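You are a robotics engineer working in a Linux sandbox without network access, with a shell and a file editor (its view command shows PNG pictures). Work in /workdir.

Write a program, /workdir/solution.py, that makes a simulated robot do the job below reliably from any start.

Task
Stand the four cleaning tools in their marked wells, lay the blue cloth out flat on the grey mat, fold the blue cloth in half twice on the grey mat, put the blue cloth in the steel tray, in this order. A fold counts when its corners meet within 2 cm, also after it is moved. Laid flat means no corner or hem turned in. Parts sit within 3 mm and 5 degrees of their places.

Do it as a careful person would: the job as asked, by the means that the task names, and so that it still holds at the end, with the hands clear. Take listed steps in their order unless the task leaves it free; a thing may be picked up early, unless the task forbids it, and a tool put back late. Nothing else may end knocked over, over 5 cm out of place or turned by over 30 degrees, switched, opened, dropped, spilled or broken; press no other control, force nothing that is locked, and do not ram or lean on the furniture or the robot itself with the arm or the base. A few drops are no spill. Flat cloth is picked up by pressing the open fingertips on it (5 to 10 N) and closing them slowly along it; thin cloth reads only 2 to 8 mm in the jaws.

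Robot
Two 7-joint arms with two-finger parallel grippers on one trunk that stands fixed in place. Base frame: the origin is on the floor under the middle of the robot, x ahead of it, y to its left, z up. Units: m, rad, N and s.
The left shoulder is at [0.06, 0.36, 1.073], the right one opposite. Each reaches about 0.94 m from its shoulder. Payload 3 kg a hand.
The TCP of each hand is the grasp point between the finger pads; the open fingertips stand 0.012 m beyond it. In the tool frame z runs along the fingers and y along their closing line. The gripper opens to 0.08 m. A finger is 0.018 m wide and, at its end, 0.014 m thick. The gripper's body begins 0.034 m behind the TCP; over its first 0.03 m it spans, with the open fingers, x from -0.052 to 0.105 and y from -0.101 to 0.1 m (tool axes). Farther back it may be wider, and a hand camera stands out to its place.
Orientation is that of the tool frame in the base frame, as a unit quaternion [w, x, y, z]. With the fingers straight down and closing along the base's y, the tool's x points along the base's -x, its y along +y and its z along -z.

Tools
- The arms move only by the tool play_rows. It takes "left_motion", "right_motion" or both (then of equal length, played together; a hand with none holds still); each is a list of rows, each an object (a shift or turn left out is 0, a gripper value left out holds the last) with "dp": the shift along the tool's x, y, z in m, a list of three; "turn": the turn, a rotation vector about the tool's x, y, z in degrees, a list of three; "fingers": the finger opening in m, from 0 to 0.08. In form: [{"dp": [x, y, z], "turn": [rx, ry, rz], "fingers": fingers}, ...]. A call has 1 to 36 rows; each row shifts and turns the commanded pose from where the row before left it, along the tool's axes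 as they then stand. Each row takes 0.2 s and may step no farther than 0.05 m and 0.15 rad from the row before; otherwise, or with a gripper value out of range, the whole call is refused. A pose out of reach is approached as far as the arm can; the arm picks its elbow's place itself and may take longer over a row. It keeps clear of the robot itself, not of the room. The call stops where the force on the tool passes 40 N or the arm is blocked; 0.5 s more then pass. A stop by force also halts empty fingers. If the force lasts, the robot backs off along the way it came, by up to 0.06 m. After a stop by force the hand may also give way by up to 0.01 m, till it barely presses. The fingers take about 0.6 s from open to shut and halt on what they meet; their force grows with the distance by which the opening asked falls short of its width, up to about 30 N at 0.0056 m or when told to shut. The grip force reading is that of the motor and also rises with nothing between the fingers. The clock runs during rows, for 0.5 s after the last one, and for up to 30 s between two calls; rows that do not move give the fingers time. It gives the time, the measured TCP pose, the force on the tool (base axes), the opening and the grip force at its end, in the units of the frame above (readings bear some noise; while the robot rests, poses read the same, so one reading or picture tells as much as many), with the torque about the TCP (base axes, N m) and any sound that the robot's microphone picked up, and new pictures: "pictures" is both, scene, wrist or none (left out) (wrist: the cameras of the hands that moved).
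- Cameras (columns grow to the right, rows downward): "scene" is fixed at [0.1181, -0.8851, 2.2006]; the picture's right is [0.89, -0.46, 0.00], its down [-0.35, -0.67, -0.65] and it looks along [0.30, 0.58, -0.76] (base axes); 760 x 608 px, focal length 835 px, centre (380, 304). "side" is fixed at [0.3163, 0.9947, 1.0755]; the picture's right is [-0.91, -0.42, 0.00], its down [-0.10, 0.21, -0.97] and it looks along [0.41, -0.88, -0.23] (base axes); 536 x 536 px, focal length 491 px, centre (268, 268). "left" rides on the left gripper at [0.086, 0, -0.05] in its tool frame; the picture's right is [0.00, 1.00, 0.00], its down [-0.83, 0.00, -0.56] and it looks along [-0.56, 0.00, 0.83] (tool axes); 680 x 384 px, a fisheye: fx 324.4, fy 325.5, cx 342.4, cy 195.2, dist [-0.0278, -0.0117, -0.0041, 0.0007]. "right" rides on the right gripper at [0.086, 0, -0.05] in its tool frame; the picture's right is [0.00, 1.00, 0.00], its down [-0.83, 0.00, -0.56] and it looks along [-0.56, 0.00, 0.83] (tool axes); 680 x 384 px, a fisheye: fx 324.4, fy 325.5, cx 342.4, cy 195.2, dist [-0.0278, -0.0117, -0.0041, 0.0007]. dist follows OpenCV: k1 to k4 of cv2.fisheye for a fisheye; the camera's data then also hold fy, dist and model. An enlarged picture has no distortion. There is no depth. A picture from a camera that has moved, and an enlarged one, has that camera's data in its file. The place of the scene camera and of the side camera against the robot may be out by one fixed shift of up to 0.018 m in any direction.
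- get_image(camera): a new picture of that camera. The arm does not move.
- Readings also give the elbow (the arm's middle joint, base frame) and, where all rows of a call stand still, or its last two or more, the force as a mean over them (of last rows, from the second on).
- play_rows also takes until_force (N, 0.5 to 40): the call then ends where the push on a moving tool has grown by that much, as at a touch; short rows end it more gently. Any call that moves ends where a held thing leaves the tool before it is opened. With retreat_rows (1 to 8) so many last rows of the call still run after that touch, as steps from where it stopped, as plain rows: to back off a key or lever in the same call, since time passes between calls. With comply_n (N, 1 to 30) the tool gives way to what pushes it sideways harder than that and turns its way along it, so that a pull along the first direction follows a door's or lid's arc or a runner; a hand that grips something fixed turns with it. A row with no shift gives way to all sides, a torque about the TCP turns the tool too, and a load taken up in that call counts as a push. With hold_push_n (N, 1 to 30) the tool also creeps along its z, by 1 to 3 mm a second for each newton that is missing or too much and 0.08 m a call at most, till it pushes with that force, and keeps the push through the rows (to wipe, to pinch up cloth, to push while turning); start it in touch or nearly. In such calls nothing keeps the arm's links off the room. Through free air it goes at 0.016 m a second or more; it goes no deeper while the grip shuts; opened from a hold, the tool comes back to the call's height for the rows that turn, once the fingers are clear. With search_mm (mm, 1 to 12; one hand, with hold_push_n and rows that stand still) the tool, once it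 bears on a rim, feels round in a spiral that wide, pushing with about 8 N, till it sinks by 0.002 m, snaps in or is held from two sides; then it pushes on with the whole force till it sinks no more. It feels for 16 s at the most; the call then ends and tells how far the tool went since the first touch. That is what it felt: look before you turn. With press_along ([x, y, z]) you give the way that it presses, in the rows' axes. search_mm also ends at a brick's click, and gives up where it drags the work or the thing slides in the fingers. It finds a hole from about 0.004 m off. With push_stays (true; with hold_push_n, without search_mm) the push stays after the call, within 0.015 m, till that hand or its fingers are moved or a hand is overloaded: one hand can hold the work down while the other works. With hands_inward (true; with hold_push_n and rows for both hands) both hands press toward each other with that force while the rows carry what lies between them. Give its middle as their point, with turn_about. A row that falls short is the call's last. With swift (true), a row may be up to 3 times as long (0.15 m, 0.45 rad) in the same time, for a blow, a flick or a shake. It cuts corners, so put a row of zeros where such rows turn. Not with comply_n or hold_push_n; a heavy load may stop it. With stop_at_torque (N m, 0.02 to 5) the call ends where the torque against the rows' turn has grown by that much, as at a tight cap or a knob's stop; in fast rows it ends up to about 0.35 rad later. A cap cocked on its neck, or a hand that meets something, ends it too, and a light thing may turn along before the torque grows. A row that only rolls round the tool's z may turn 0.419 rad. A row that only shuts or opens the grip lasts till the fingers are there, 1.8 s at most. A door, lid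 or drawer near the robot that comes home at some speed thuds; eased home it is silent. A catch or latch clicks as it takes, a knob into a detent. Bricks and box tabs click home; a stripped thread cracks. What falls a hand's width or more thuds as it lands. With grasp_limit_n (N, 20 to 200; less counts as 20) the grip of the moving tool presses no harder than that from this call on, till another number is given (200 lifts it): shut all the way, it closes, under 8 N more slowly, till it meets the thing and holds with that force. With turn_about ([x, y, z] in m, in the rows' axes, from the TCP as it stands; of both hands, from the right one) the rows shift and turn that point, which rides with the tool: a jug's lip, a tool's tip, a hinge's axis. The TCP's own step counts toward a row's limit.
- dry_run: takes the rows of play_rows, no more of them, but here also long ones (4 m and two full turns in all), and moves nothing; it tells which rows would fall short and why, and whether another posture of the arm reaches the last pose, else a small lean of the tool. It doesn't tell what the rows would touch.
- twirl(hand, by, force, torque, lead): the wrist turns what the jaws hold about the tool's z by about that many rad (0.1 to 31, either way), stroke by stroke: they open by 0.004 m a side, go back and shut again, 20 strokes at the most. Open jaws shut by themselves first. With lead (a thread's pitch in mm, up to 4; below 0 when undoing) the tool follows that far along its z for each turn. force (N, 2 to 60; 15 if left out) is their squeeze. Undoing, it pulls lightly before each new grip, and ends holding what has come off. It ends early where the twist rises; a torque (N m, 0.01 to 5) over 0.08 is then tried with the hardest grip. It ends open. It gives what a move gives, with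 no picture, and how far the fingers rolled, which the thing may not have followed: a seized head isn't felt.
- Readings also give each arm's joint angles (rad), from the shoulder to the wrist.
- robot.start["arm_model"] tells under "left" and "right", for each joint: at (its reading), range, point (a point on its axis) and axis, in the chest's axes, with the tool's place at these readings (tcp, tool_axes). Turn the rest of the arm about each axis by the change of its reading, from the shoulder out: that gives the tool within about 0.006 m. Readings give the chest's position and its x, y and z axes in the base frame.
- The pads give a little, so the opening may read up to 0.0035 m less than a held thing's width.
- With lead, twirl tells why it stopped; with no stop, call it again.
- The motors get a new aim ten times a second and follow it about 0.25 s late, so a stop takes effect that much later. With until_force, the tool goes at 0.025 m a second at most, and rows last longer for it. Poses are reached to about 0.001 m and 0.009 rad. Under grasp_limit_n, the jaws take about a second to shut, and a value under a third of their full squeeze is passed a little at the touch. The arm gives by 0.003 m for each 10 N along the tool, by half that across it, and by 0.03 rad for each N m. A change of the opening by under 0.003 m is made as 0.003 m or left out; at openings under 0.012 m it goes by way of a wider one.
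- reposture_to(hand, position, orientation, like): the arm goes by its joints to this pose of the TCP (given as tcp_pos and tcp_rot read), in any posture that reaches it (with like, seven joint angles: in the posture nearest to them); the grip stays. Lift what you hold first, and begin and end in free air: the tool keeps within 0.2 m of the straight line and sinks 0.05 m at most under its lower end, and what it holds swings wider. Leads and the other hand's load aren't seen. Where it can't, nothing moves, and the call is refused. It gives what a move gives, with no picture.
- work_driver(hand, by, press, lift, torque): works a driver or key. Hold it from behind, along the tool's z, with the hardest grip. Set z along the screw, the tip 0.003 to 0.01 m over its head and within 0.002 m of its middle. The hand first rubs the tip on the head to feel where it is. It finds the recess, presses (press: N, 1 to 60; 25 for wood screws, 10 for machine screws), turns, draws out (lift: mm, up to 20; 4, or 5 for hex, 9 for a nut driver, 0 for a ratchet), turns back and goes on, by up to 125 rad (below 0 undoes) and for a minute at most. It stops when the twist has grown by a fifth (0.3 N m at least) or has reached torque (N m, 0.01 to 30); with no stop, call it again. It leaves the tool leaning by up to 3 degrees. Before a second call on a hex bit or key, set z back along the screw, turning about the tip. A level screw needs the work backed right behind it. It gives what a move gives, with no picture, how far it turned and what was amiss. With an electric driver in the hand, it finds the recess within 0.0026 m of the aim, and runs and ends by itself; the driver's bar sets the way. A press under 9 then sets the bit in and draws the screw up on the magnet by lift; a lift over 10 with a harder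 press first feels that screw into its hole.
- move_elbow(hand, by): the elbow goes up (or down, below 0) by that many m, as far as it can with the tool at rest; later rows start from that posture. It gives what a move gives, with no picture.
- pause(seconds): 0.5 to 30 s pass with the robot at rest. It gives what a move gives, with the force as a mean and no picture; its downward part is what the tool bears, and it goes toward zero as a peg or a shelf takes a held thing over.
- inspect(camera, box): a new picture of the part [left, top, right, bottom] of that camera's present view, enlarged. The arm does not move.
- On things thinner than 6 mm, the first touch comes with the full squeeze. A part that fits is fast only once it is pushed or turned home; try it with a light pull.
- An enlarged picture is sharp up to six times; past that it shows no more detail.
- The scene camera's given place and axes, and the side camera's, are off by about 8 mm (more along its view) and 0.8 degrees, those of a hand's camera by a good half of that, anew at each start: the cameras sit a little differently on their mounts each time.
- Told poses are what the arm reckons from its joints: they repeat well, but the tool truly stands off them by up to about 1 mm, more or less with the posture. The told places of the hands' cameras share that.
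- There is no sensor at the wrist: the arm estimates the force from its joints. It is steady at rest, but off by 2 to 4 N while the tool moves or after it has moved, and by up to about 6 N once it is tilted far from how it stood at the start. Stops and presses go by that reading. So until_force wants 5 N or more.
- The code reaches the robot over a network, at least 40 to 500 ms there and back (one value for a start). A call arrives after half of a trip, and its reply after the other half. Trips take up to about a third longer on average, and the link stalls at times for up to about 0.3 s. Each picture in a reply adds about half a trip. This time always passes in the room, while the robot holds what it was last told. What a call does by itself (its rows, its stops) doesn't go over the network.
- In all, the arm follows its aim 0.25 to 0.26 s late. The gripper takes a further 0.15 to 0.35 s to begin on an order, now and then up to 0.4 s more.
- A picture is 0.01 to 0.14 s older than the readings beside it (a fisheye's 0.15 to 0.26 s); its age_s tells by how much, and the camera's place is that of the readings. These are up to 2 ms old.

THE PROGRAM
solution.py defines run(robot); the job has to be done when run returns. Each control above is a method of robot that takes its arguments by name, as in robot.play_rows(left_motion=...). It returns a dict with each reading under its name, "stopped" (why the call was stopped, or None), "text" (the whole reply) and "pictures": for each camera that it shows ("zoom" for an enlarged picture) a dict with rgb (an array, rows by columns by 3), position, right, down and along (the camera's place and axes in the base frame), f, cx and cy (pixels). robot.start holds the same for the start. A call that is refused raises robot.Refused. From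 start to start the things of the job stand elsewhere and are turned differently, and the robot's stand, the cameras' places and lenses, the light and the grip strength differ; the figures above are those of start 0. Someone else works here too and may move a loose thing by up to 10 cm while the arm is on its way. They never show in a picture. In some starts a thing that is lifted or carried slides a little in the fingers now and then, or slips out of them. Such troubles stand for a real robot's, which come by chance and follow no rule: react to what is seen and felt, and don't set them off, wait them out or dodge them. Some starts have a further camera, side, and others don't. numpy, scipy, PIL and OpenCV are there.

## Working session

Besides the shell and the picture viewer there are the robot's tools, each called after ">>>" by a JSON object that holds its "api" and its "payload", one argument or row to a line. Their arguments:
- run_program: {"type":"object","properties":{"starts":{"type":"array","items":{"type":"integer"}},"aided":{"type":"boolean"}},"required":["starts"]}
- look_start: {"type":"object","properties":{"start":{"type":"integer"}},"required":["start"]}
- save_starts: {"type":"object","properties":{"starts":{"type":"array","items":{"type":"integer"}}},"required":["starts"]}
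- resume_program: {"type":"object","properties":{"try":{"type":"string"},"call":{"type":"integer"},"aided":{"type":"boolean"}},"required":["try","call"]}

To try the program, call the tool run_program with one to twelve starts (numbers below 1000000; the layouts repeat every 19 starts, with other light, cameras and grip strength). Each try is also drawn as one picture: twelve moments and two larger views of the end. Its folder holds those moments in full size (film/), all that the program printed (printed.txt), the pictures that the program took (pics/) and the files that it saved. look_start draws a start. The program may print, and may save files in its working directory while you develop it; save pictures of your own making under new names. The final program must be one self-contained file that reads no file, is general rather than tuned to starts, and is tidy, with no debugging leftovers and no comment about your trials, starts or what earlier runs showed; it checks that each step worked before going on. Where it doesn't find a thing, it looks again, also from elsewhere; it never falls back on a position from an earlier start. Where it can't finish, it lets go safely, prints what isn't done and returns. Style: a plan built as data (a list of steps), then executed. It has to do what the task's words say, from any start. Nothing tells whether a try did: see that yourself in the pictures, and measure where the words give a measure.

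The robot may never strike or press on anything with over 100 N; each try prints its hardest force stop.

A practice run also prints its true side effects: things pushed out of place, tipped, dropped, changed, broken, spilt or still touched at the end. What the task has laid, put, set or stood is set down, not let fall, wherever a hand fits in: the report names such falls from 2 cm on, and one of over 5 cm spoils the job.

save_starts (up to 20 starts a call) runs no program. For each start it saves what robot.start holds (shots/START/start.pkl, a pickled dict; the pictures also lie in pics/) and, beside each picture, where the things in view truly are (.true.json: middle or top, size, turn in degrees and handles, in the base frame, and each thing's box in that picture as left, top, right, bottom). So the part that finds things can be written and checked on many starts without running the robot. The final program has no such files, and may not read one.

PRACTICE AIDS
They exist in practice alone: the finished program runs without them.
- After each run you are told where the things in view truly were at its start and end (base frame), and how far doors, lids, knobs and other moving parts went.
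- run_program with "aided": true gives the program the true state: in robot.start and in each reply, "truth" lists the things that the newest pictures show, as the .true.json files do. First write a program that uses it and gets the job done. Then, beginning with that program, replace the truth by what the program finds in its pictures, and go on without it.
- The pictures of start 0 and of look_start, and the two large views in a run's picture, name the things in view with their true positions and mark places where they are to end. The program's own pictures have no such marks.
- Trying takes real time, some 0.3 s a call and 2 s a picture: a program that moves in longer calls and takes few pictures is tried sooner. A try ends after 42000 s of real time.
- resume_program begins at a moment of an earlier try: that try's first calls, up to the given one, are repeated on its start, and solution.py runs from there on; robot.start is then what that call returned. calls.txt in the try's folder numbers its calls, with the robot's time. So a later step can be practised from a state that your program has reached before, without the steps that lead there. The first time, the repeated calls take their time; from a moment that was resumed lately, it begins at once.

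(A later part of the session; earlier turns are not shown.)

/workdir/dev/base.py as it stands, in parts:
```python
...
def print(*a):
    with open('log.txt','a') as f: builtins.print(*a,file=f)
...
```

```bash
cd /workdir; cp -r dev/p dev/p_035; cat dev/mk.sh; python3 - <<'E'
import ast,re
want='layflat ironflat flat2 fold1d flip4 edgeC pinch2 closing scoop release laypath press park spin ori2 ori'.split()
defs={}
for f in ['base.py']+[f'base{k}.py' for k in range(2,10)]:
    s=open('dev/'+f).read()
    for n in ast.walk(ast.parse(s)):
        if isinstance(n,ast.FunctionDef) and n.name in want: defs[n.name]=(f,ast.get_source_segment(s,n))
for k in want:
    if k in defs: print('#',defs[k][0]); print(defs[k][1])
E
```

```text
#!/bin/bash
cd /workdir; cat dev/base.py dev/base[2-9].py > solution.py; cat >> solution.py; python3 -c "import ast;ast.parse(open('solution.py').read())"; date
# base2.py
def layflat(b,w=0.04,tail=-0.003,push=8,inset=0.014,unfold=True):
    robot=b.r; C=corners(b); m=matc(robot)
    e=unit(C[3]-C[0]); n=np.array([e[1],-e[0],0]); yaw=yawof(e)-90
    Rr=ori(yaw+90); Rl=ori(yaw-90)
    q,d=C[2]+0.02*n,0.07*n
    if unfold:
        b.go(right=(q+0.9*Z,Rr,0.0),left=(V(m[0]-0.2,m[1],1.0),Rl,w))
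        b.go(right=(q+0.758*Z,Rr))
        play(b,right_motion=[{}]*4,hold_push_n=5)
        drive(b,{'right':[{'dp':(Rr.T@d/7).tolist()}]*7},hold_push_n=5)
        b.go(right=(q+d+0.81*Z,Rr,w),step=0.02)
    def site(h):
        if h is None: return LR
        C=corners(b); e=unit(C[3]-C[0]); n=np.array([e[1],-e[0],0]); s=1 if h=='left' else -1
        return C[3 if s>0 else 0]-s*(0.014 if h=='left' else inset)*e,n,ori(yawof(e)-90-90*s)
    b.go(**{h:(site(h)[0]+0.82*Z,site(h)[2]) for h in LR})
    G=pinch2(b,site,w,tail,push,pics='none' if 0 else 'wrist')
    if not G: return
    pr,pl=G['right'][0],G['left'][0]
    d=np.linalg.norm(pr-pl)/2; y=m[1]-0.02
    path2(b,{'right':[(pr+0.8*Z,Rr),(pr+0.03*n+1.04*Z,Rr)],'left':[(pl+0.8*Z,Rl),(pl+0.03*n+1.04*Z,Rl)]},[3,9])
    if min(b.last[h+'_opening'] for h in LR)<0.0005: return
    Rr=ori(90);Rl=ori(-90); used=w+tail
    x=m[0]+0.115; x1=m[0]-0.17+used; z0=0.754+0.265-used
    W={'right':[],'left':[]}
    for (xx,zz) in [(m[0]-0.1,1.04),(x,z0+0.035),(x,z0),(x-0.08,z0-0.07),(x-0.16,z0-0.145),(x1+0.025,0.782),(x1,0.759)]:
        for h,s in(('right',-1),('left',1)):
            p=V(xx,y+s*d,zz); W[h].append((p,reach(h,p,-90*s)))
    path2(b,W,[9,8,1,4,4,4,3])
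    Rs={'right':Rr,'left':Rl}
    play(b,**both(LR,[{}]*4),hold_push_n=5); k=int(w/0.005)
    drive(b,{h:[{'dp':(Rs[h].T@V(-0.003,0,0)).tolist(),'fingers':0.005*(i+1)} for i in range(k)]+[{}] for h in LR},hold_push_n=5)
    st(path2(b,{h:[(b.pose(h)[0]+0.03*Z,None),(b.pose(h)[0]+0.15*Z,None)] for h in LR},[2,3],'wrist'),'FLAT')
    return True
# base5.py
def ironflat(b,force):
    C=corners(b); e=unit(C[3]-C[0]); n=np.array([e[1],-e[0],0])
    P={'left':C[3]-0.012*e+0.016*n,'right':C[0]+0.012*e+0.016*n}
    b.go(**{h:(P[h]+0.79*Z,None,0.0) for h in LR}); b.go(**{h:(P[h]+0.76*Z,None) for h in LR},step=0.015)
    press(b,LR,force); play(b,**both(LR,[{}]*3),hold_push_n=force)
    b.go(**{h:(P[h]+0.82*Z,None) for h in LR})
# base9.py
def flat2(b,m):
    for k in range(3):
        if not layflat(b,unfold=k==0): return
        ironflat(b,15); rel(b,'ironed',X,Y,m); C=corners(b)
        if min(np.linalg.norm(C[i]-C[i-1]) for i in range(4))>0.2585: return True
# base7.py
def fold1d(b,m,sg,w=0.04,inset=0.016,bias=0.002):
    """sg=+1: open side far"""
    def site(h):
        if h is None: return LR
        C=corners(b); e=unit(C[2]-C[1]); n=np.array([e[1],-e[0],0]); s=1 if h=='left' else -1
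        p=(C[2] if s>0 else C[1])-(0.138-sg*bias)*n-s*inset*e
        return p,n,reach(h,p+0.755*Z,yawof(e)-90-90*s,0.708)
    b.go(**{h:(site(h)[0]+0.82*Z,site(h)[2]) for h in LR})
    G=pinch2(b,site,w,-w/2,8,pics='none')
    if not G: return
    d=np.linalg.norm(G['left'][0]-G['right'][0])/2+0.001
    st(path2(b,{h:[(G[h][0]+0.79*Z,None),(G[h][0]+0.89*Z,None)] for h in LR},[3,6]),'hang')
    if min(b.last[h+'_opening'] for h in LR)<0.0005: return
    u=sg*X; S=m+V(-0.1,-0.03,0); E=S-0.049*u; W={h:[] for h in LR}
    pts,ns=laypath(0.138-w/2,0.03)
    for back,hh in pts:
        for h,s in(('right',-1),('left',1)):
            p=E+back*u+s*d*Y+(0.7548+hh)*Z; W[h].append((p,reach(h,p,-90*s,0.708)))
    st(path2(b,W,[9]+ns),'laid1')
    release(b,LR,-u,'push'); rel(b,'FOLD1',u,Y,S); gaps(b,'FOLD1')
    return True
# base8.py
def flip4(b,m,sgn,w,s,drop,dither=0,h='left',off=0.069,over=0.0,roll=0):
    """sgn +1: the left end is taken"""
    G,B=([2,3],[0,1]) if sgn>0 else ([0,1],[2,3])
    C=C3(b)*XY; g=unit(C[G].mean(0)-C[B].mean(0)); u=-sgn*np.array([-g[1],g[0],0]); o=C[B].mean(0)
    K=C[G].mean(0); K=K+(max(C[G]@g)-K@g)*g; P=K-off*u; y=yawof(u)
    R0=ori(y); Rs=ori2(y,np.degrees(drop/(w+0.014)),yawof(-g))
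    park(b,m,['right']); b.go(**{h:(P+0.9*Z,Rs,w)})
    st(scoop(b,{h:(P,-g,Rs)},w,-0.005,0.5,8,pics='none'),'scoop',[h]); rel(b,'closed',u,g,o)
    e=w-0.005; p=b.pose(h)[0]*XY; r=0.138-e
    arc=lambda a:(s-r*(1-np.cos(np.radians(a))),0.762+0.85*r*np.sin(np.radians(a)))
    zt=0.762+0.85*r
    pts=[arc(a) for a in (15,30,50,70,90)] if s<0.005 else [(-0.003,0.785),((s-0.04)/2,(0.785+zt)/2+0.01),(s-0.04,zt),((s-0.04+s-r)/2,zt+0.003),arc(90)]
    st(path2(b,{h:[(p+a*g+z*Z,R0) for a,z in pts]},[2]*5),'top',[h]); rel(b,'top',u,g,o)
    o=C3(b)[B].mean(0)*XY
    q=o-off*u+(e-over)*g
    A=lambda a:q+r*(1+np.cos(np.radians(a)))*g+(0.762+0.85*r*np.sin(np.radians(a)))*Z
    if dither:
        W=[(A(110),R0),(A(130),R0),(A(145),R0)]+[(A(145)+(q+0.772*Z-A(145))*min(1,k/6)+dither*(-1)**k*u*(k<9),R0) for k in range(1,10)]; ns=[2,1,1]+[2]*9
    else: W=[(A(a),R0) for a in (110,130,150)]+[(q+0.772*Z,None)]; ns=[2,1,1,4]
    st(path2(b,{h:W},ns),'down',[h]); rel(b,'down',u,g,o)
    drive(b,{h:[{'fingers':0.04}]})
    path2(b,{h:[(q+0.776*Z,None),(q+0.774*Z-(e+0.015)*g,None),(q+0.83*Z-(e+0.015)*g,None)]},[1,6,3],'wrist'); rel(b,'FOLD2',u,g,o)
    return o,u,g
# base9.py
def edgeC(b,m,o,u,g,depth,over,th,flip=0,test=False,th1=14,ye=None,ramp=0.02):
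    h='right'; T=m+V(0.145,-0.325,0); ye=m[1]-0.53; Qe=V(m[0]-0.105,ye-over+0.096,0); K=Qe-0.096*Y
    if not test:
        o=C3(b)[[0,1]].mean(0)*XY; Q=o+0.067*(g-u); turn=(-90-yawof(u-g)+180)%360-180; park(b,m,['left'])
        b.go(right=(Q+0.9*Z,ori(120)))
        Q1=V(Qe[0],Q[1]-0.12,0); y0=90-turn
        b.go(**{h:(Q+0.84*Z,ori(y0),0.07)}); b.go(**{h:(Q+0.762*Z,None)},step=0.02); press(b,[h],5)
        rows=b.rows(Q,ori(y0),Q1,ori(90),10)+b.rows(Q1,ori(90),Qe,ori(90),20)
        st(drive(b,{h:rows},hold_push_n=5),'slid',[h]); b.go(**{h:(b.pose(h)[0]+0.06*Z,None)},step=0.02,pictures='wrist')
        rel(b,'slid',X,Y,K); C=C3(b); K=V(C[:,0].mean(),C[:,1].mean(),0)
    R=ori2(0,th,90); G=K+depth*Y+0.742*Z; z=R[:,2]
    st(path2(b,{h:[(K+V(0,-0.05,0.92),ori(0),0.05),(K+V(0,-0.07,0.86),R),(G-0.07*z,R)]},[4,4,4],'wrist'),'pre',[h]); print(b.last['right_joint angles'],b.last['right_elbow'])
    st(b.go(right=(G,R),step=0.015,pictures='wrist'),'at',[h]); rel(b,'at',X,Y,K); peek(b,G,0.25)
    st(drive(b,{h:[{'fingers':0.0}]},'wrist'),'clamp',[h]); rel(b,'clamp',X,Y,K)
    L=0.193-depth; Rm=ori2(0,45 if not flip else 0,90)
    st(path2(b,{h:[(G+0.03*Z+0.003*Y,R),(G+0.11*Z+0.045*Y,ori2(0,55,90)),(G+(L+0.04)*Z+(L-0.05)*Y,Rm)]},[3,6,8]),'hang',[h]); rel(b,'hang',X,Y,K); peek(b,G+(L-0.04)*(Y+Z),0.3)
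    a=-135 if not flip else 135; d=dirv(a); y=-45 if not flip else 45
    E=T+(0.096-depth-0.004)*d; W=[]
    for back,hh,t in [(L-0.02+ramp,L+0.035,50),(L-0.02+ramp,L-0.002,50),(L-0.03,L-0.03,48),(0.06,0.066,33),(0.025,0.036,22),(0,0.022,th1)]:
        W.append((E-back*d+(0.746+hh)*Z,ori2(y,t,a+180)))
    st(path2(b,{h:W[:3]},[10,3,2]),'touch',[h]); peek(b,T+0.82*Z,0.3); print(b.last['right_joint angles'])
    st(path2(b,{h:W[3:]},[6,3,3],'wrist'),'in',[h]); rel(b,'in',X,Y,T); peek(b,T+0.78*Z,0.3)
    drive(b,{h:[{'fingers':0.035}]})
    path2(b,{h:[(E+0.774*Z,None),(E+0.035*d+0.774*Z,None),(E+0.04*d+0.83*Z,None),(T+V(-0.12,0,0.92),ori(0))]},[1,5,3,5],'wrist'); rel(b,'TRAY',X,Y,T); peek(b,T+0.75*Z,0.3)
# base.py
def pinch2(b,site,w,tail,push,pics='wrist',tries=3,step=0.004):
    """site(h)-> hem point, inward n, R"""
    todo=list(site(None)); G={}
    for t in range(tries):
        for h in todo:
            p,n,R=site(h); G[h]=(p+(tail+w/2)*n,R)
        b.go(**{h:(G[h][0]+0.775*Z,G[h][1],w) for h in todo})
        b.go(**{h:(G[h][0]+0.757*Z,G[h][1],w) for h in todo},step=0.01)
        for k in range(3):
            play(b,**both(todo,[{}]*4),hold_push_n=push)
            if min(b.last[h+'_force'][2] for h in todo)>push-2: break
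        st(b.last,'press',todo)
        st(drive(b,{h:closing(w,step) for h in todo},pics,hold_push_n=push),'close',todo)
        print('PINCH',t,w,tail,push,{h:b.last[h+'_opening'] for h in todo})
        todo=[h for h in todo if b.last[h+'_opening']<0.0008]
        if not todo: return G
        b.go(**{h:(G[h][0]+0.775*Z,G[h][1],w) for h in todo},step=0.01)
# base.py
def closing(w,step=0.004):
    fs=list(np.arange(w-step,SHUT[0]+0.0035,-step))+[SHUT[0]]*4 if not SHUT[0] else list(np.arange(w-step,0.0119,-step))+[SHUT[0]]*5
    return [{'fingers':float(f),'dp':[0.00002*(-1)**i,0,0]} for i,f in enumerate(fs)]
# base2.py
def scoop(b,S,w,tail,shift,push,pics='wrist'):
    """S: {hand:(edge point, inward n, R)}"""
    hs=list(S); G={h:S[h][0]+(tail+w/2)*S[h][1] for h in hs}
    b.go(**{h:(G[h]+0.785*Z,S[h][2],w) for h in hs})
    b.go(**{h:(G[h]+0.758*Z,S[h][2],w) for h in hs},step=0.01)
    for k in range(4):
        play(b,**both(hs,[{}]*4),hold_push_n=push)
        if min(b.last[h+'_force'][2] for h in hs)>push-2: break
    rows={}
    for h in hs:
        rows[h]=[]; f0=w
        for i,f in enumerate([r['fingers'] for r in closing(w)]):
            d=(f0-f)*shift*S[h][1]+0.00002*(-1)**i*S[h][1]; f0=f
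            rows[h].append({'fingers':float(f),'dp':(S[h][2].T@d).tolist()})
    return drive(b,rows,pics,hold_push_n=push)
# base2.py
def release(b,hs,u,mode):
    """u: direction of the lay"""
    if mode=='iron':
        play(b,**both(hs,[{}]*4),hold_push_n=5)
        drive(b,{h:[{'dp':(b.pose(h)[1].T@(0.003*u)).tolist(),'fingers':0.005*(i+1)} for i in range(8)]+[{}] for h in hs},hold_push_n=5)
    elif mode=='push':
        drive(b,{h:[{'fingers':0.05}] for h in hs})
        path2(b,{h:[(b.pose(h)[0]+0.004*Z,None),(b.pose(h)[0]+0.004*Z+0.045*u,None)] for h in hs},[1,4])
    else: drive(b,{h:[{'fingers':0.04}] for h in hs})
    return path2(b,{h:[(b.pose(h)[0]+0.03*Z,None),(b.pose(h)[0]+0.17*Z,None)] for h in hs},[2,4],'wrist')
# base2.py
def laypath(L,ramp=0.06):
    """(distance before the end, fingertip height) pairs, rows"""
    return [(L+ramp,L+0.012),(L,L-0.012),(0.03,0.028),(0.0,0.004)],[5,7,3]
# base5.py
def press(b,hs,force,rows=4):
    for k in range(3):
        play(b,**both(hs,[{}]*rows),hold_push_n=force)
        if min(b.last[h+'_force'][2] for h in hs)>force*0.75: break
# base4.py
def park(b,m,hs=LR):
    P={'left':(m+V(-0.2,0.25,1.02),ori(-45)),'right':(m+V(-0.15,-0.42,1.02),ori(45))}
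    b.go(**{h:P[h] for h in hs})
# base9.py
def spin(b,h,Q,Q1,turn,y0,force=5,w=0.07):
    b.go(**{h:(Q+0.84*Z,ori(y0),w)}); b.go(**{h:(Q+0.762*Z,None)},step=0.02); press(b,[h],force)
    p,R=b.pose(h); n=int(abs(turn)/6)+1; rows=[]
    for k in range(n):
        rows.append({'dp':(ori(y0+turn*k/n).T@(Q1-Q)/n).tolist(),'turn':[0,0,-turn/n]})
    drive(b,{h:rows},hold_push_n=force); b.go(**{h:(b.pose(h)[0]+0.06*Z,None)},step=0.02)
# base.py
def ori2(yaw=0,lean=0,az=0):
    """yaw about vertical; fingers then lean by `lean` degrees toward azimuth az"""
    a=np.radians(az); ax=np.array([np.sin(a),-np.cos(a),0])
    return Rot.from_rotvec(ax*np.radians(lean)).as_matrix()@ori(yaw)
# base.py
def ori(yaw=0,pitch=0,roll=0):
    return Rot.from_euler('z',yaw,degrees=True).as_matrix()@DOWN@Rot.from_euler('y',pitch,degrees=True).as_matrix()@Rot.from_euler('x',roll,degrees=True).as_matrix()
```

```bash
cd /workdir; ls; ls dev dev/p; wc -l dev/p/*; cat dev/build.sh; cat dev/p/10_core.py
```

```text
dev
pics
runs
shots
solution.py
start0
dev:
S.pkl
base.py
base2.py
base3.py
base4.py
base5.py
base6.py
base7.py
base8.py
base9.py
build.sh
cam.py
crop.py
dr.py
dr2.py
f2.py
l.sh
lg.sh
m.py
m0.jpg
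m1.jpg
m2.jpg
m3.jpg
mk.sh
mont.py
o.jpg
o2.jpg
off.py
p
p_035
sumr.py
t1.py
t2.py
t3.py
t4.py
t5.py
t6.py
tr.py
x_collect.py
x_log.py
x_prof.py
x_tools.py
zm.py

dev/p:
10_core.py
20_mat.py
30_tools.py
40_survey.py
50_rack.py
  289 dev/p/10_core.py
  108 dev/p/20_mat.py
  305 dev/p/30_tools.py
   42 dev/p/40_survey.py
  316 dev/p/50_rack.py
 1060 total
#!/bin/bash
# build.sh [extra dev file]: concatenates dev/p/*.py (and the extra) into solution.py
cd /workdir; python3 - "$@" <<'PY'
import glob,sys,ast
s='\n\n'.join(open(f).read().rstrip('\n')+'\n' for f in sorted(glob.glob('dev/p/*.py'))+sys.argv[1:])
ast.parse(s); open('solution.py','w').write(s); print(s.count('\n'),'lines')
PY
date
"""Stands four cleaning tools in their wells, then lays out, folds and puts away a cloth.

Places are given as (x, y, height): x and y in the robot's base frame, the height above the
bench top. Lengths are in metres and angles in degrees. All is found with the hand cameras.
"""
import itertools
import re
from dataclasses import dataclass, field
from functools import cached_property
from operator import itemgetter

import cv2
import numpy as np
from scipy.ndimage import gaussian_filter1d
from scipy.optimize import least_squares
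from scipy.spatial.transform import Rotation

X, Y, Z = np.eye(3)
HANDS = ("left", "right")
SIDE = {"left": 1, "right": -1}

SHOULDER = {hand: np.array([0.06, 0.36 * SIDE[hand], 1.073]) for hand in HANDS}
WRIST_REACH = 0.708             # farthest distance of the wrist from the shoulder
FINGERTIP = 0.012               # the fingertips stand this far beyond the TCP
USUAL_BENCH_HEIGHT = 0.74       # where the search for the bench top begins
WIDE_OPEN = 0.08
CAMERA = np.array([0.086, 0, -0.05])      # the hand camera's place in the hand


class Trouble(Exception):
    """A step did not work out."""


# ---------------------------------------------------------------------------- geometry

def vec(*values):
    return np.array(values, float)


def unit(v):
    return v / np.linalg.norm(v, axis=-1, keepdims=True)


def level(p):
    """The point of the bench top under p."""
    return vec(p[0], p[1], 0)


def apart(p, q):
    """Distance as seen from above."""
    return float(np.hypot(p[0] - q[0], p[1] - q[1]))


def heading(angle):
    return vec(np.cos(np.radians(angle)), np.sin(np.radians(angle)), 0)


def bearing(v):
    return float(np.degrees(np.arctan2(v[1], v[0])))


def wrap(angle, period=360):
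    return (angle + period / 2) % period - period / 2


def turned(rotation_vector):
    return Rotation.from_rotvec(rotation_vector, degrees=True).as_matrix()


@dataclass(frozen=True)
class Pose:
    """A hand's pose. At yaw 0 the fingers close along y and the camera is on the near side;
    the tilt is a level rotation vector that swings the fingers away from straight down."""
    at: np.ndarray
    yaw: float
    tilt: np.ndarray = field(default_factory=lambda: np.zeros(3))

    @staticmethod
    def of(at, axes, near_yaw):
        swing = np.cross(-Z, axes[:, 2]) + 1e-12 * X
        tilt = unit(swing) * np.degrees(np.arctan2(np.linalg.norm(swing), -axes[2, 2]))
        return Pose(at, near_yaw + wrap(bearing(turned(-tilt) @ -axes[:, 0]) - near_yaw), tilt)

    @cached_property
    def axes(self):
        return turned(self.tilt) @ turned(self.yaw * Z) @ np.diag([-1.0, 1.0, -1.0])

    def to(self, at):
        return Pose(at, self.yaw, self.tilt)

    def moved(self, shift):
        return self.to(self.at + shift)

    def at_height(self, height):
        return self.to(level(self.at) + height * Z)

    def leant(self, angle, toward):
        """The same pose with the fingers swung by an angle toward a bearing."""
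        return Pose(self.at, self.yaw, self.tilt + angle * np.cross(heading(toward), Z))

    def blend(self, other, share):
        return Pose(self.at + share * (other.at - self.at),
                    self.yaw + share * (other.yaw - self.yaw),
                    self.tilt + share * (other.tilt - self.tilt))


# ---------------------------------------------------------------------------- cameras

class View:
    """A picture of a hand camera, with the correction of that camera's mount."""

    def __init__(self, arms, hand, picture):
        self.arms, self.hand, self.picture = arms, hand, picture
        self.tool_axes = arms.pose(hand).axes
        self.rgb = np.asarray(picture["rgb"], np.float32)

    def camera(self):
        """The camera's place, and its axes (right, down, along) as columns."""
        mount, told = self.arms.mount[self.hand], self.picture
        place = told["position"] + self.tool_axes @ mount[:3] - self.arms.bench_height * Z
        axes = np.column_stack([told["right"], told["down"], told["along"]])
        return place, turned(self.tool_axes @ mount[3:]) @ axes

    def _lens(self, angle):
        return angle * np.polyval([*self.picture["dist"][::-1], 1], angle ** 2)

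    def pixels(self, points):
        place, axes = self.camera()
        x, y, z = np.moveaxis((points - place) @ axes, -1, 0)
        radius = np.hypot(x, y) + 1e-12
        scale = self._lens(np.minimum(np.arctan2(radius, z), 1.3)) / radius
        told = self.picture
        return np.stack([told["cx"] + told["f"] * x * scale,
                         told["cy"] + told["fy"] * y * scale], -1)

    def rays(self, pixels):
        told = self.picture
        x, y = (pixels[..., 0] - told["cx"]) / told["f"], (pixels[..., 1] - told["cy"]) / told["fy"]
        radius = np.hypot(x, y) + 1e-12
        table = np.linspace(0, 1.3, 400)
        angle = np.interp(radius, self._lens(table), table)
        scale = np.sin(angle) / radius
        return np.stack([x * scale, y * scale, np.cos(angle)], -1) @ self.camera()[1].T

    def points(self, pixels, height):
        """Where the pixels' rays meet a level plane."""
        place, rays = self.camera()[0], self.rays(pixels)
        return place + rays * ((height - place[2]) / rays[..., 2])[..., None]

    def shows(self, points):
        """Which points lie inside the lens's circle and are not hidden by the hand."""
        u, v = np.moveaxis(self.pixels(points), -1, 0)
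        u, rows = u - self.picture["cx"], self.rgb.shape[0]
        return ((np.hypot(u, v - self.picture["cy"]) < 325) & (v > 2)
                & (v < np.where(abs(u) < 70, rows - 12, 268)))

    def colours(self, points):
        """White-balanced colours at an array of points."""
        pixels = self.pixels(points).reshape(-1, 2)
        table = np.resize(pixels, (len(pixels) // 1000 + 1, 1000, 2)).astype(np.float32)
        colours = cv2.remap(self.rgb, table, None, cv2.INTER_LINEAR).reshape(-1, 3)[:len(pixels)]
        return colours.reshape(points.shape) / self.arms.grey[self.hand]


class Grid:
    """A level raster of points round a centre; rows run along x and columns along y."""

    def __init__(self, centre, reach_x, reach_y, step):
        self.step = step
        half_x, half_y = round(reach_x / step), round(reach_y / step)
        self.origin = centre - step * vec(half_x, half_y, 0)
        rows, columns = np.mgrid[:2 * half_x + 1, :2 * half_y + 1]
        self.points = self.place(rows, columns)

    def place(self, row, column):
        return self.origin + self.step * (np.multiply.outer(row, X) + np.multiply.outer(column, Y))

    def best(self, score):
        return self.place(*np.unravel_index(np.argmax(score), score.shape))


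# ---------------------------------------------------------------------------- arms

class Arms:
    """Moves both hands and takes their pictures."""

    def __init__(self, robot):
        self.robot, self.reply = robot, robot.start
        self.bench_height = USUAL_BENCH_HEIGHT
        self.mount = {hand: np.zeros(6) for hand in HANDS}
        self.grey = {hand: np.full(3, 140.0, np.float32) for hand in HANDS}
        self.yaw = dict.fromkeys(HANDS, 0.0)

    def pose(self, hand):
        w, x, y, z = self.reply[hand + "_tcp_rot"]
        axes = Rotation.from_quat([x, y, z, w]).as_matrix()
        return Pose.of(self.reply[hand + "_tcp_pos"] - self.bench_height * Z, axes, self.yaw[hand])

    def opening(self, hand):
        return self.reply[hand + "_opening"]

    def push(self, hand):
        return self.reply[hand + "_force"][2]

    def reaches(self, hand, pose, limit=WRIST_REACH):
        fingers = pose.axes[:, 2]
        arm = pose.at + self.bench_height * Z - 0.207 * fingers - SHOULDER[hand]
        along = arm @ fingers
        return np.hypot(along, np.linalg.norm(arm - along * fingers) - 0.088) < limit

    @staticmethod
    def can_roll(hand, pose):
        """Whether the wrist's last joint allows this yaw, with some room to spare."""
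        return -185 < SIDE[hand] * (pose.yaw - bearing(pose.at - SHOULDER[hand])) < 100

    def in_reach(self, hand, pose):
        """The pose, leant outward no more than the arm needs."""
        outward = bearing(pose.at - SHOULDER[hand])
        for angle in range(0, 50, 2):
            if self.reaches(hand, pose.leant(angle, outward)):
                break
        return pose.leant(angle, outward)

    def play(self, rows, pictures="none", persist=False, **options):
        """Plays rows for one hand or both. With persist, a stop skips only its own row."""
        done, total = 0, len(next(iter(rows.values())))
        while done < total:
            part = {hand + "_motion": motion[done:done + 36] for hand, motion in rows.items()}
            last = done + 36 >= total
            self.reply = self.robot.play_rows(**part, pictures=pictures if last else "none", **options)
            for hand in rows:       # the yaw is counted on past half a turn, from the rows' middle
                self.yaw[hand] -= sum(row["turn"][2] for row in part[hand + "_motion"] if "turn" in row) / 2
                self.yaw[hand] = self.pose(hand).yaw
            stop = self.reply["stopped"]
            row = re.search(r"row (\d+)", stop or "")
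            if stop and not persist:
                return stop
            done += int(row.group(1)) if row else 36
        return None

    def rows(self, ways, counts, fingers=None):
        """Rows that lead each hand through its poses, with at least so many rows a leg."""
        now = {hand: self.pose(hand) for hand in ways}
        rows = {hand: [] for hand in ways}
        for leg, count in enumerate(counts):
            for hand, way in ways.items():
                start, goal = now[hand], way[leg]
                angle = np.hypot(goal.yaw - start.yaw, np.linalg.norm(goal.tilt - start.tilt))
                count = max(count, int(np.linalg.norm(goal.at - start.at) / 0.048) + 1, int(angle / 7.5) + 1)
            for hand, way in ways.items():
                poses = [now[hand].blend(way[leg], k / count) for k in range(count + 1)]
                for before, after in zip(poses, poses[1:]):
                    turn = Rotation.from_matrix(before.axes.T @ after.axes).as_rotvec(degrees=True)
                    row = {"dp": (before.axes.T @ (after.at - before.at)).tolist(), "turn": turn.tolist()}
                    rows[hand].append(row if fingers is None else {**row, "fingers": float(fingers)})
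                now[hand] = way[leg]
        return rows

    def follow(self, ways, counts, fingers=None, **options):
        """Leads the hands through free air; a stop on the way is trouble."""
        stop = self.play(self.rows(ways, counts, fingers), **options)
        if stop:
            raise Trouble(stop)

    def move(self, goals, step=0.04, fingers=None, **options):
        count = max(np.linalg.norm(goal.at - self.pose(hand).at) for hand, goal in goals.items()) / step
        self.follow({hand: [goal] for hand, goal in goals.items()}, [int(count) + 1], fingers, **options)

    def rise(self, hands, height, fingers=None):
        low = [hand for hand in hands if self.pose(hand).at[2] < height - 0.005]
        if low:
            self.move({hand: self.in_reach(hand, self.pose(hand).at_height(height)) for hand in low},
                      0.03, fingers)

    def set_fingers(self, hands, opening, **options):
        self.play({hand: [{"fingers": float(opening)}] for hand in hands}, persist=True, **options)

    def press(self, hands, force):
        for _ in range(4):
            self.play({hand: [{}] * 4 for hand in hands}, persist=True, hold_push_n=force)
            if min(self.push(hand) for hand in hands) > 0.75 * force:
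                return

    def look(self, hand, pose=None):
        """A picture from where the hand is, or from a pose, with the fingers out of the way."""
        if pose is not None:
            self.move({hand: self.in_reach(hand, pose)}, 0.048, WIDE_OPEN)
        self.play({hand: [{}]}, pictures="wrist")
        return View(self, hand, self.reply["pictures"][hand])
```

```bash
cd /workdir; cat dev/p/20_mat.py dev/p/40_survey.py
```

```text
# ---------------------------------------------------------------------------- the mat

MAT_HALF = vec(0.18, 0.175, 0)
MAT_TOP = 0.002


def brightness(colours):
    return colours.mean(-1)


def trace(view, points, normals, reach, tone, blur=0.001):
    """Looks to both sides of each point for the steepest fall of a tone along its normal.
    Gives the places found and the height of the fall, which is 0 where nothing can be seen."""
    step = 0.00025
    offsets = np.arange(-reach - 2 * blur, reach + 2 * blur, step)
    across = points[:, None] + offsets[:, None] * normals[:, None]
    sideways = np.cross(normals, Z)[:, None]
    profile = np.mean([tone(view.colours(across + k * blur * sideways)) for k in (-1, 0, 1)], 0)
    fall = -gaussian_filter1d(profile, blur / step, axis=1, order=1, mode="nearest") * 2.5 * blur / step
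    fall[:, abs(offsets) > reach] = 0
    peak = np.maximum(fall - 0.7 * fall.max(1, keepdims=True), 0) + 1e-9 * (fall == fall.max(1, keepdims=True))
    peak[abs(offsets - offsets[fall.argmax(1), None]) > 3 * blur] = 0
    found = points + (peak @ offsets / np.maximum(peak.sum(1), 1e-12))[:, None] * normals
    return found, fall.max(1) * view.shows(across).all(1)


def outline(centre, half, count):
    """Points along the sides of a rectangle that lies square to the robot, with their normals."""
    shares = np.linspace(-0.92, 0.92, count)
    normals = np.repeat([X, Y, -X, -Y], count, 0)
    return centre + half * (normals + np.tile(shares, 4)[:, None] * np.cross(Z, normals)), normals


def mosaic(views, grid, tone):
    """The middle value of a tone over all views that show each point; nan where none does."""
    layers = [np.ma.array(tone(view.colours(grid.points)), mask=~view.shows(grid.points)) for view in views]
    return np.ma.median(np.ma.array(layers), 0).filled(np.nan)


def find_shape(views, grid, rim, normals, turns, gap):
    """The place and turn at which a light shape with this rim stands out best from the dark
    bench, or None."""
    light = np.log(mosaic(views, grid, brightness) + 0.02)
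    border = int(abs(rim).max() * 1.5 / grid.step)
    rows, columns = light.shape
    light = np.pad(light, border, constant_values=np.nan)

    def beside(offset):
        row, column = border + np.rint(offset[:2] / grid.step).astype(int)
        return light[row:row + rows, column:column + columns]

    def contrast(turn):
        steps = [beside(point - gap * normal) - beside(point + gap * normal)
                 for point, normal in zip(rim @ turned(-turn * Z), normals @ turned(-turn * Z))]
        return np.nan_to_num(np.tanh(np.array(steps) / 0.4), nan=0.2).mean(0)

    score, turn = max(((contrast(turn), turn) for turn in turns), key=lambda pair: pair[0].max())
    return (level(grid.best(score)), turn) if score.max() > 0.55 else None


def find_mat(views):
    grid = Grid(vec(0.66, 0.12, MAT_TOP), 0.5, 0.6, 0.004)
    found = find_shape(views, grid, *outline(np.zeros(3), MAT_HALF, 16), [0], 0.006)
    return found and found[0]


def find_leaflet(views, mat):
    """Points on the instruction card that leans behind the mat, from its lower left corner."""
    rim = np.r_[np.outer(np.linspace(0.008, 0.3, 18), -Y), np.outer(np.linspace(0.006, 0.02, 6), X)]
    normals = np.repeat([-X, Y], [18, 6], 0)
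    found = find_shape(views, Grid(mat + vec(0.28, 0.2, 0), 0.11, 0.3, 0.003), rim, normals, range(-12, 13, 2), 0.005)
    corner, turn = found or (mat + vec(0.2, 0.36, 0), 0)
    along, up = np.mgrid[0:0.43:0.01, 0:0.27:0.01].reshape(2, -1, 1)
    return corner + (along * -Y + up * vec(0.55, 0, 1)) @ turned(-turn * Z)


def calibrate(arms, hand, views, mat):
    """Fits the camera's mount and the bench's height to the mat's edges in several views,
    and balances the camera's colours on the mat. Gives the middle of the mat."""
    prior = vec(*[0.005] * 3, *[0.6] * 3, 0.05, 0.05, 0.02)
    start = vec(*np.zeros(6), mat[0], mat[1], arms.bench_height)

    def adopt(values):
        arms.mount[hand], arms.bench_height = values[:6], values[8]
        return vec(values[6], values[7], MAT_TOP)

    def misses(values, edges):
        centre = adopt(values)
        return np.concatenate([((view.points(pixels, MAT_TOP) - centre - MAT_HALF * normals) * normals).sum(1)
                               for view, pixels, normals in edges])

    values = start
    for reach in (0.013, 0.005, 0.003):
        rim, normals = outline(adopt(values), MAT_HALF, 30)
        edges = []
        for view in views:
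            found, fall = trace(view, rim, normals, reach, brightness)
            good = (fall > 0.1) & (np.linalg.norm(rim - view.camera()[0], axis=1) < 0.55)
            edges.append((view, view.pixels(found[good]), normals[good]))
        values = least_squares(lambda v: np.r_[misses(v, edges) / 0.0005, (v - start) / prior],
                               values, loss="soft_l1", x_scale=prior).x
    left_over = abs(misses(values, edges))
    if len(left_over) < 100 or np.median(left_over) > 0.001:
        raise Trouble(f"the mat's edges do not fit in the {hand} camera")
    face = Grid(adopt(values), 0.15, 0.15, 0.01).points
    arms.grey[hand] = arms.grey[hand] * np.median(
        np.concatenate([view.colours(face)[view.shows(face)] for view in views]), 0)
    return level(values[6:8])
# ---------------------------------------------------------------------------- the survey

OVERVIEWS = (Pose(vec(0.5, 0.18, 0.41), 0), Pose(vec(0.4, 0.1, 0.45), 0), Pose(vec(0.6, 0.25, 0.41), 0))
MAT_VIEWS = {   # from the middle of the mat
    "left": (Pose(vec(0, 0.14, 0.28), -175).leant(25, 0), Pose(vec(-0.03, 0.2, 0.26), -90).leant(20, 90),
             Pose(vec(-0.06, 0.2, 0.2), -10).leant(20, 170), Pose(vec(-0.1, 0.1, 0.26), 0),
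             Pose(vec(-0.04, 0.16, 0.26), 80)),
    "right": (Pose(vec(0, -0.1, 0.28), 190).leant(25, 20), Pose(vec(-0.08, -0.16, 0.24), 90).leant(20, -90),
              Pose(vec(-0.1, -0.06, 0.24), -40), Pose(vec(-0.14, -0.14, 0.26), 0)),
}


@dataclass
class Scene:
    """What is known of the bench."""
    mat: np.ndarray = None
    leaflet: np.ndarray = None
    wells: dict = field(default_factory=dict)
    stances: dict = field(default_factory=dict)


def look_round(arms, hand, mat, poses):
    return [arms.look(hand, pose.moved(mat)) for pose in poses]


def survey(arms, scene):
    """Finds the mat, sets the left camera right by it, and finds the wells and the leaflet."""
    arms.rise(HANDS, 0.36)
    arms.move({"right": Pose(vec(0.4, -0.36, 0.38), 0)})
    for pose in OVERVIEWS:
        mat = find_mat([arms.look("left", pose)])
        if mat is not None:
            break
    else:
        raise Trouble("the mat is not to be seen")
    views = look_round(arms, "left", mat, MAT_VIEWS["left"])
    scene.mat = calibrate(arms, "left", views, mat)
    scene.leaflet = find_leaflet(views, scene.mat)
    for tool in TOOLS:
        scene.wells[tool], clearness = find_well(views, tool, scene.mat + 0.26 * Y, (0.18, 0.07), 0.0005)
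        if clearness < 0.15:
            raise Trouble(f"the well of the {tool.name} is not to be seen")
```

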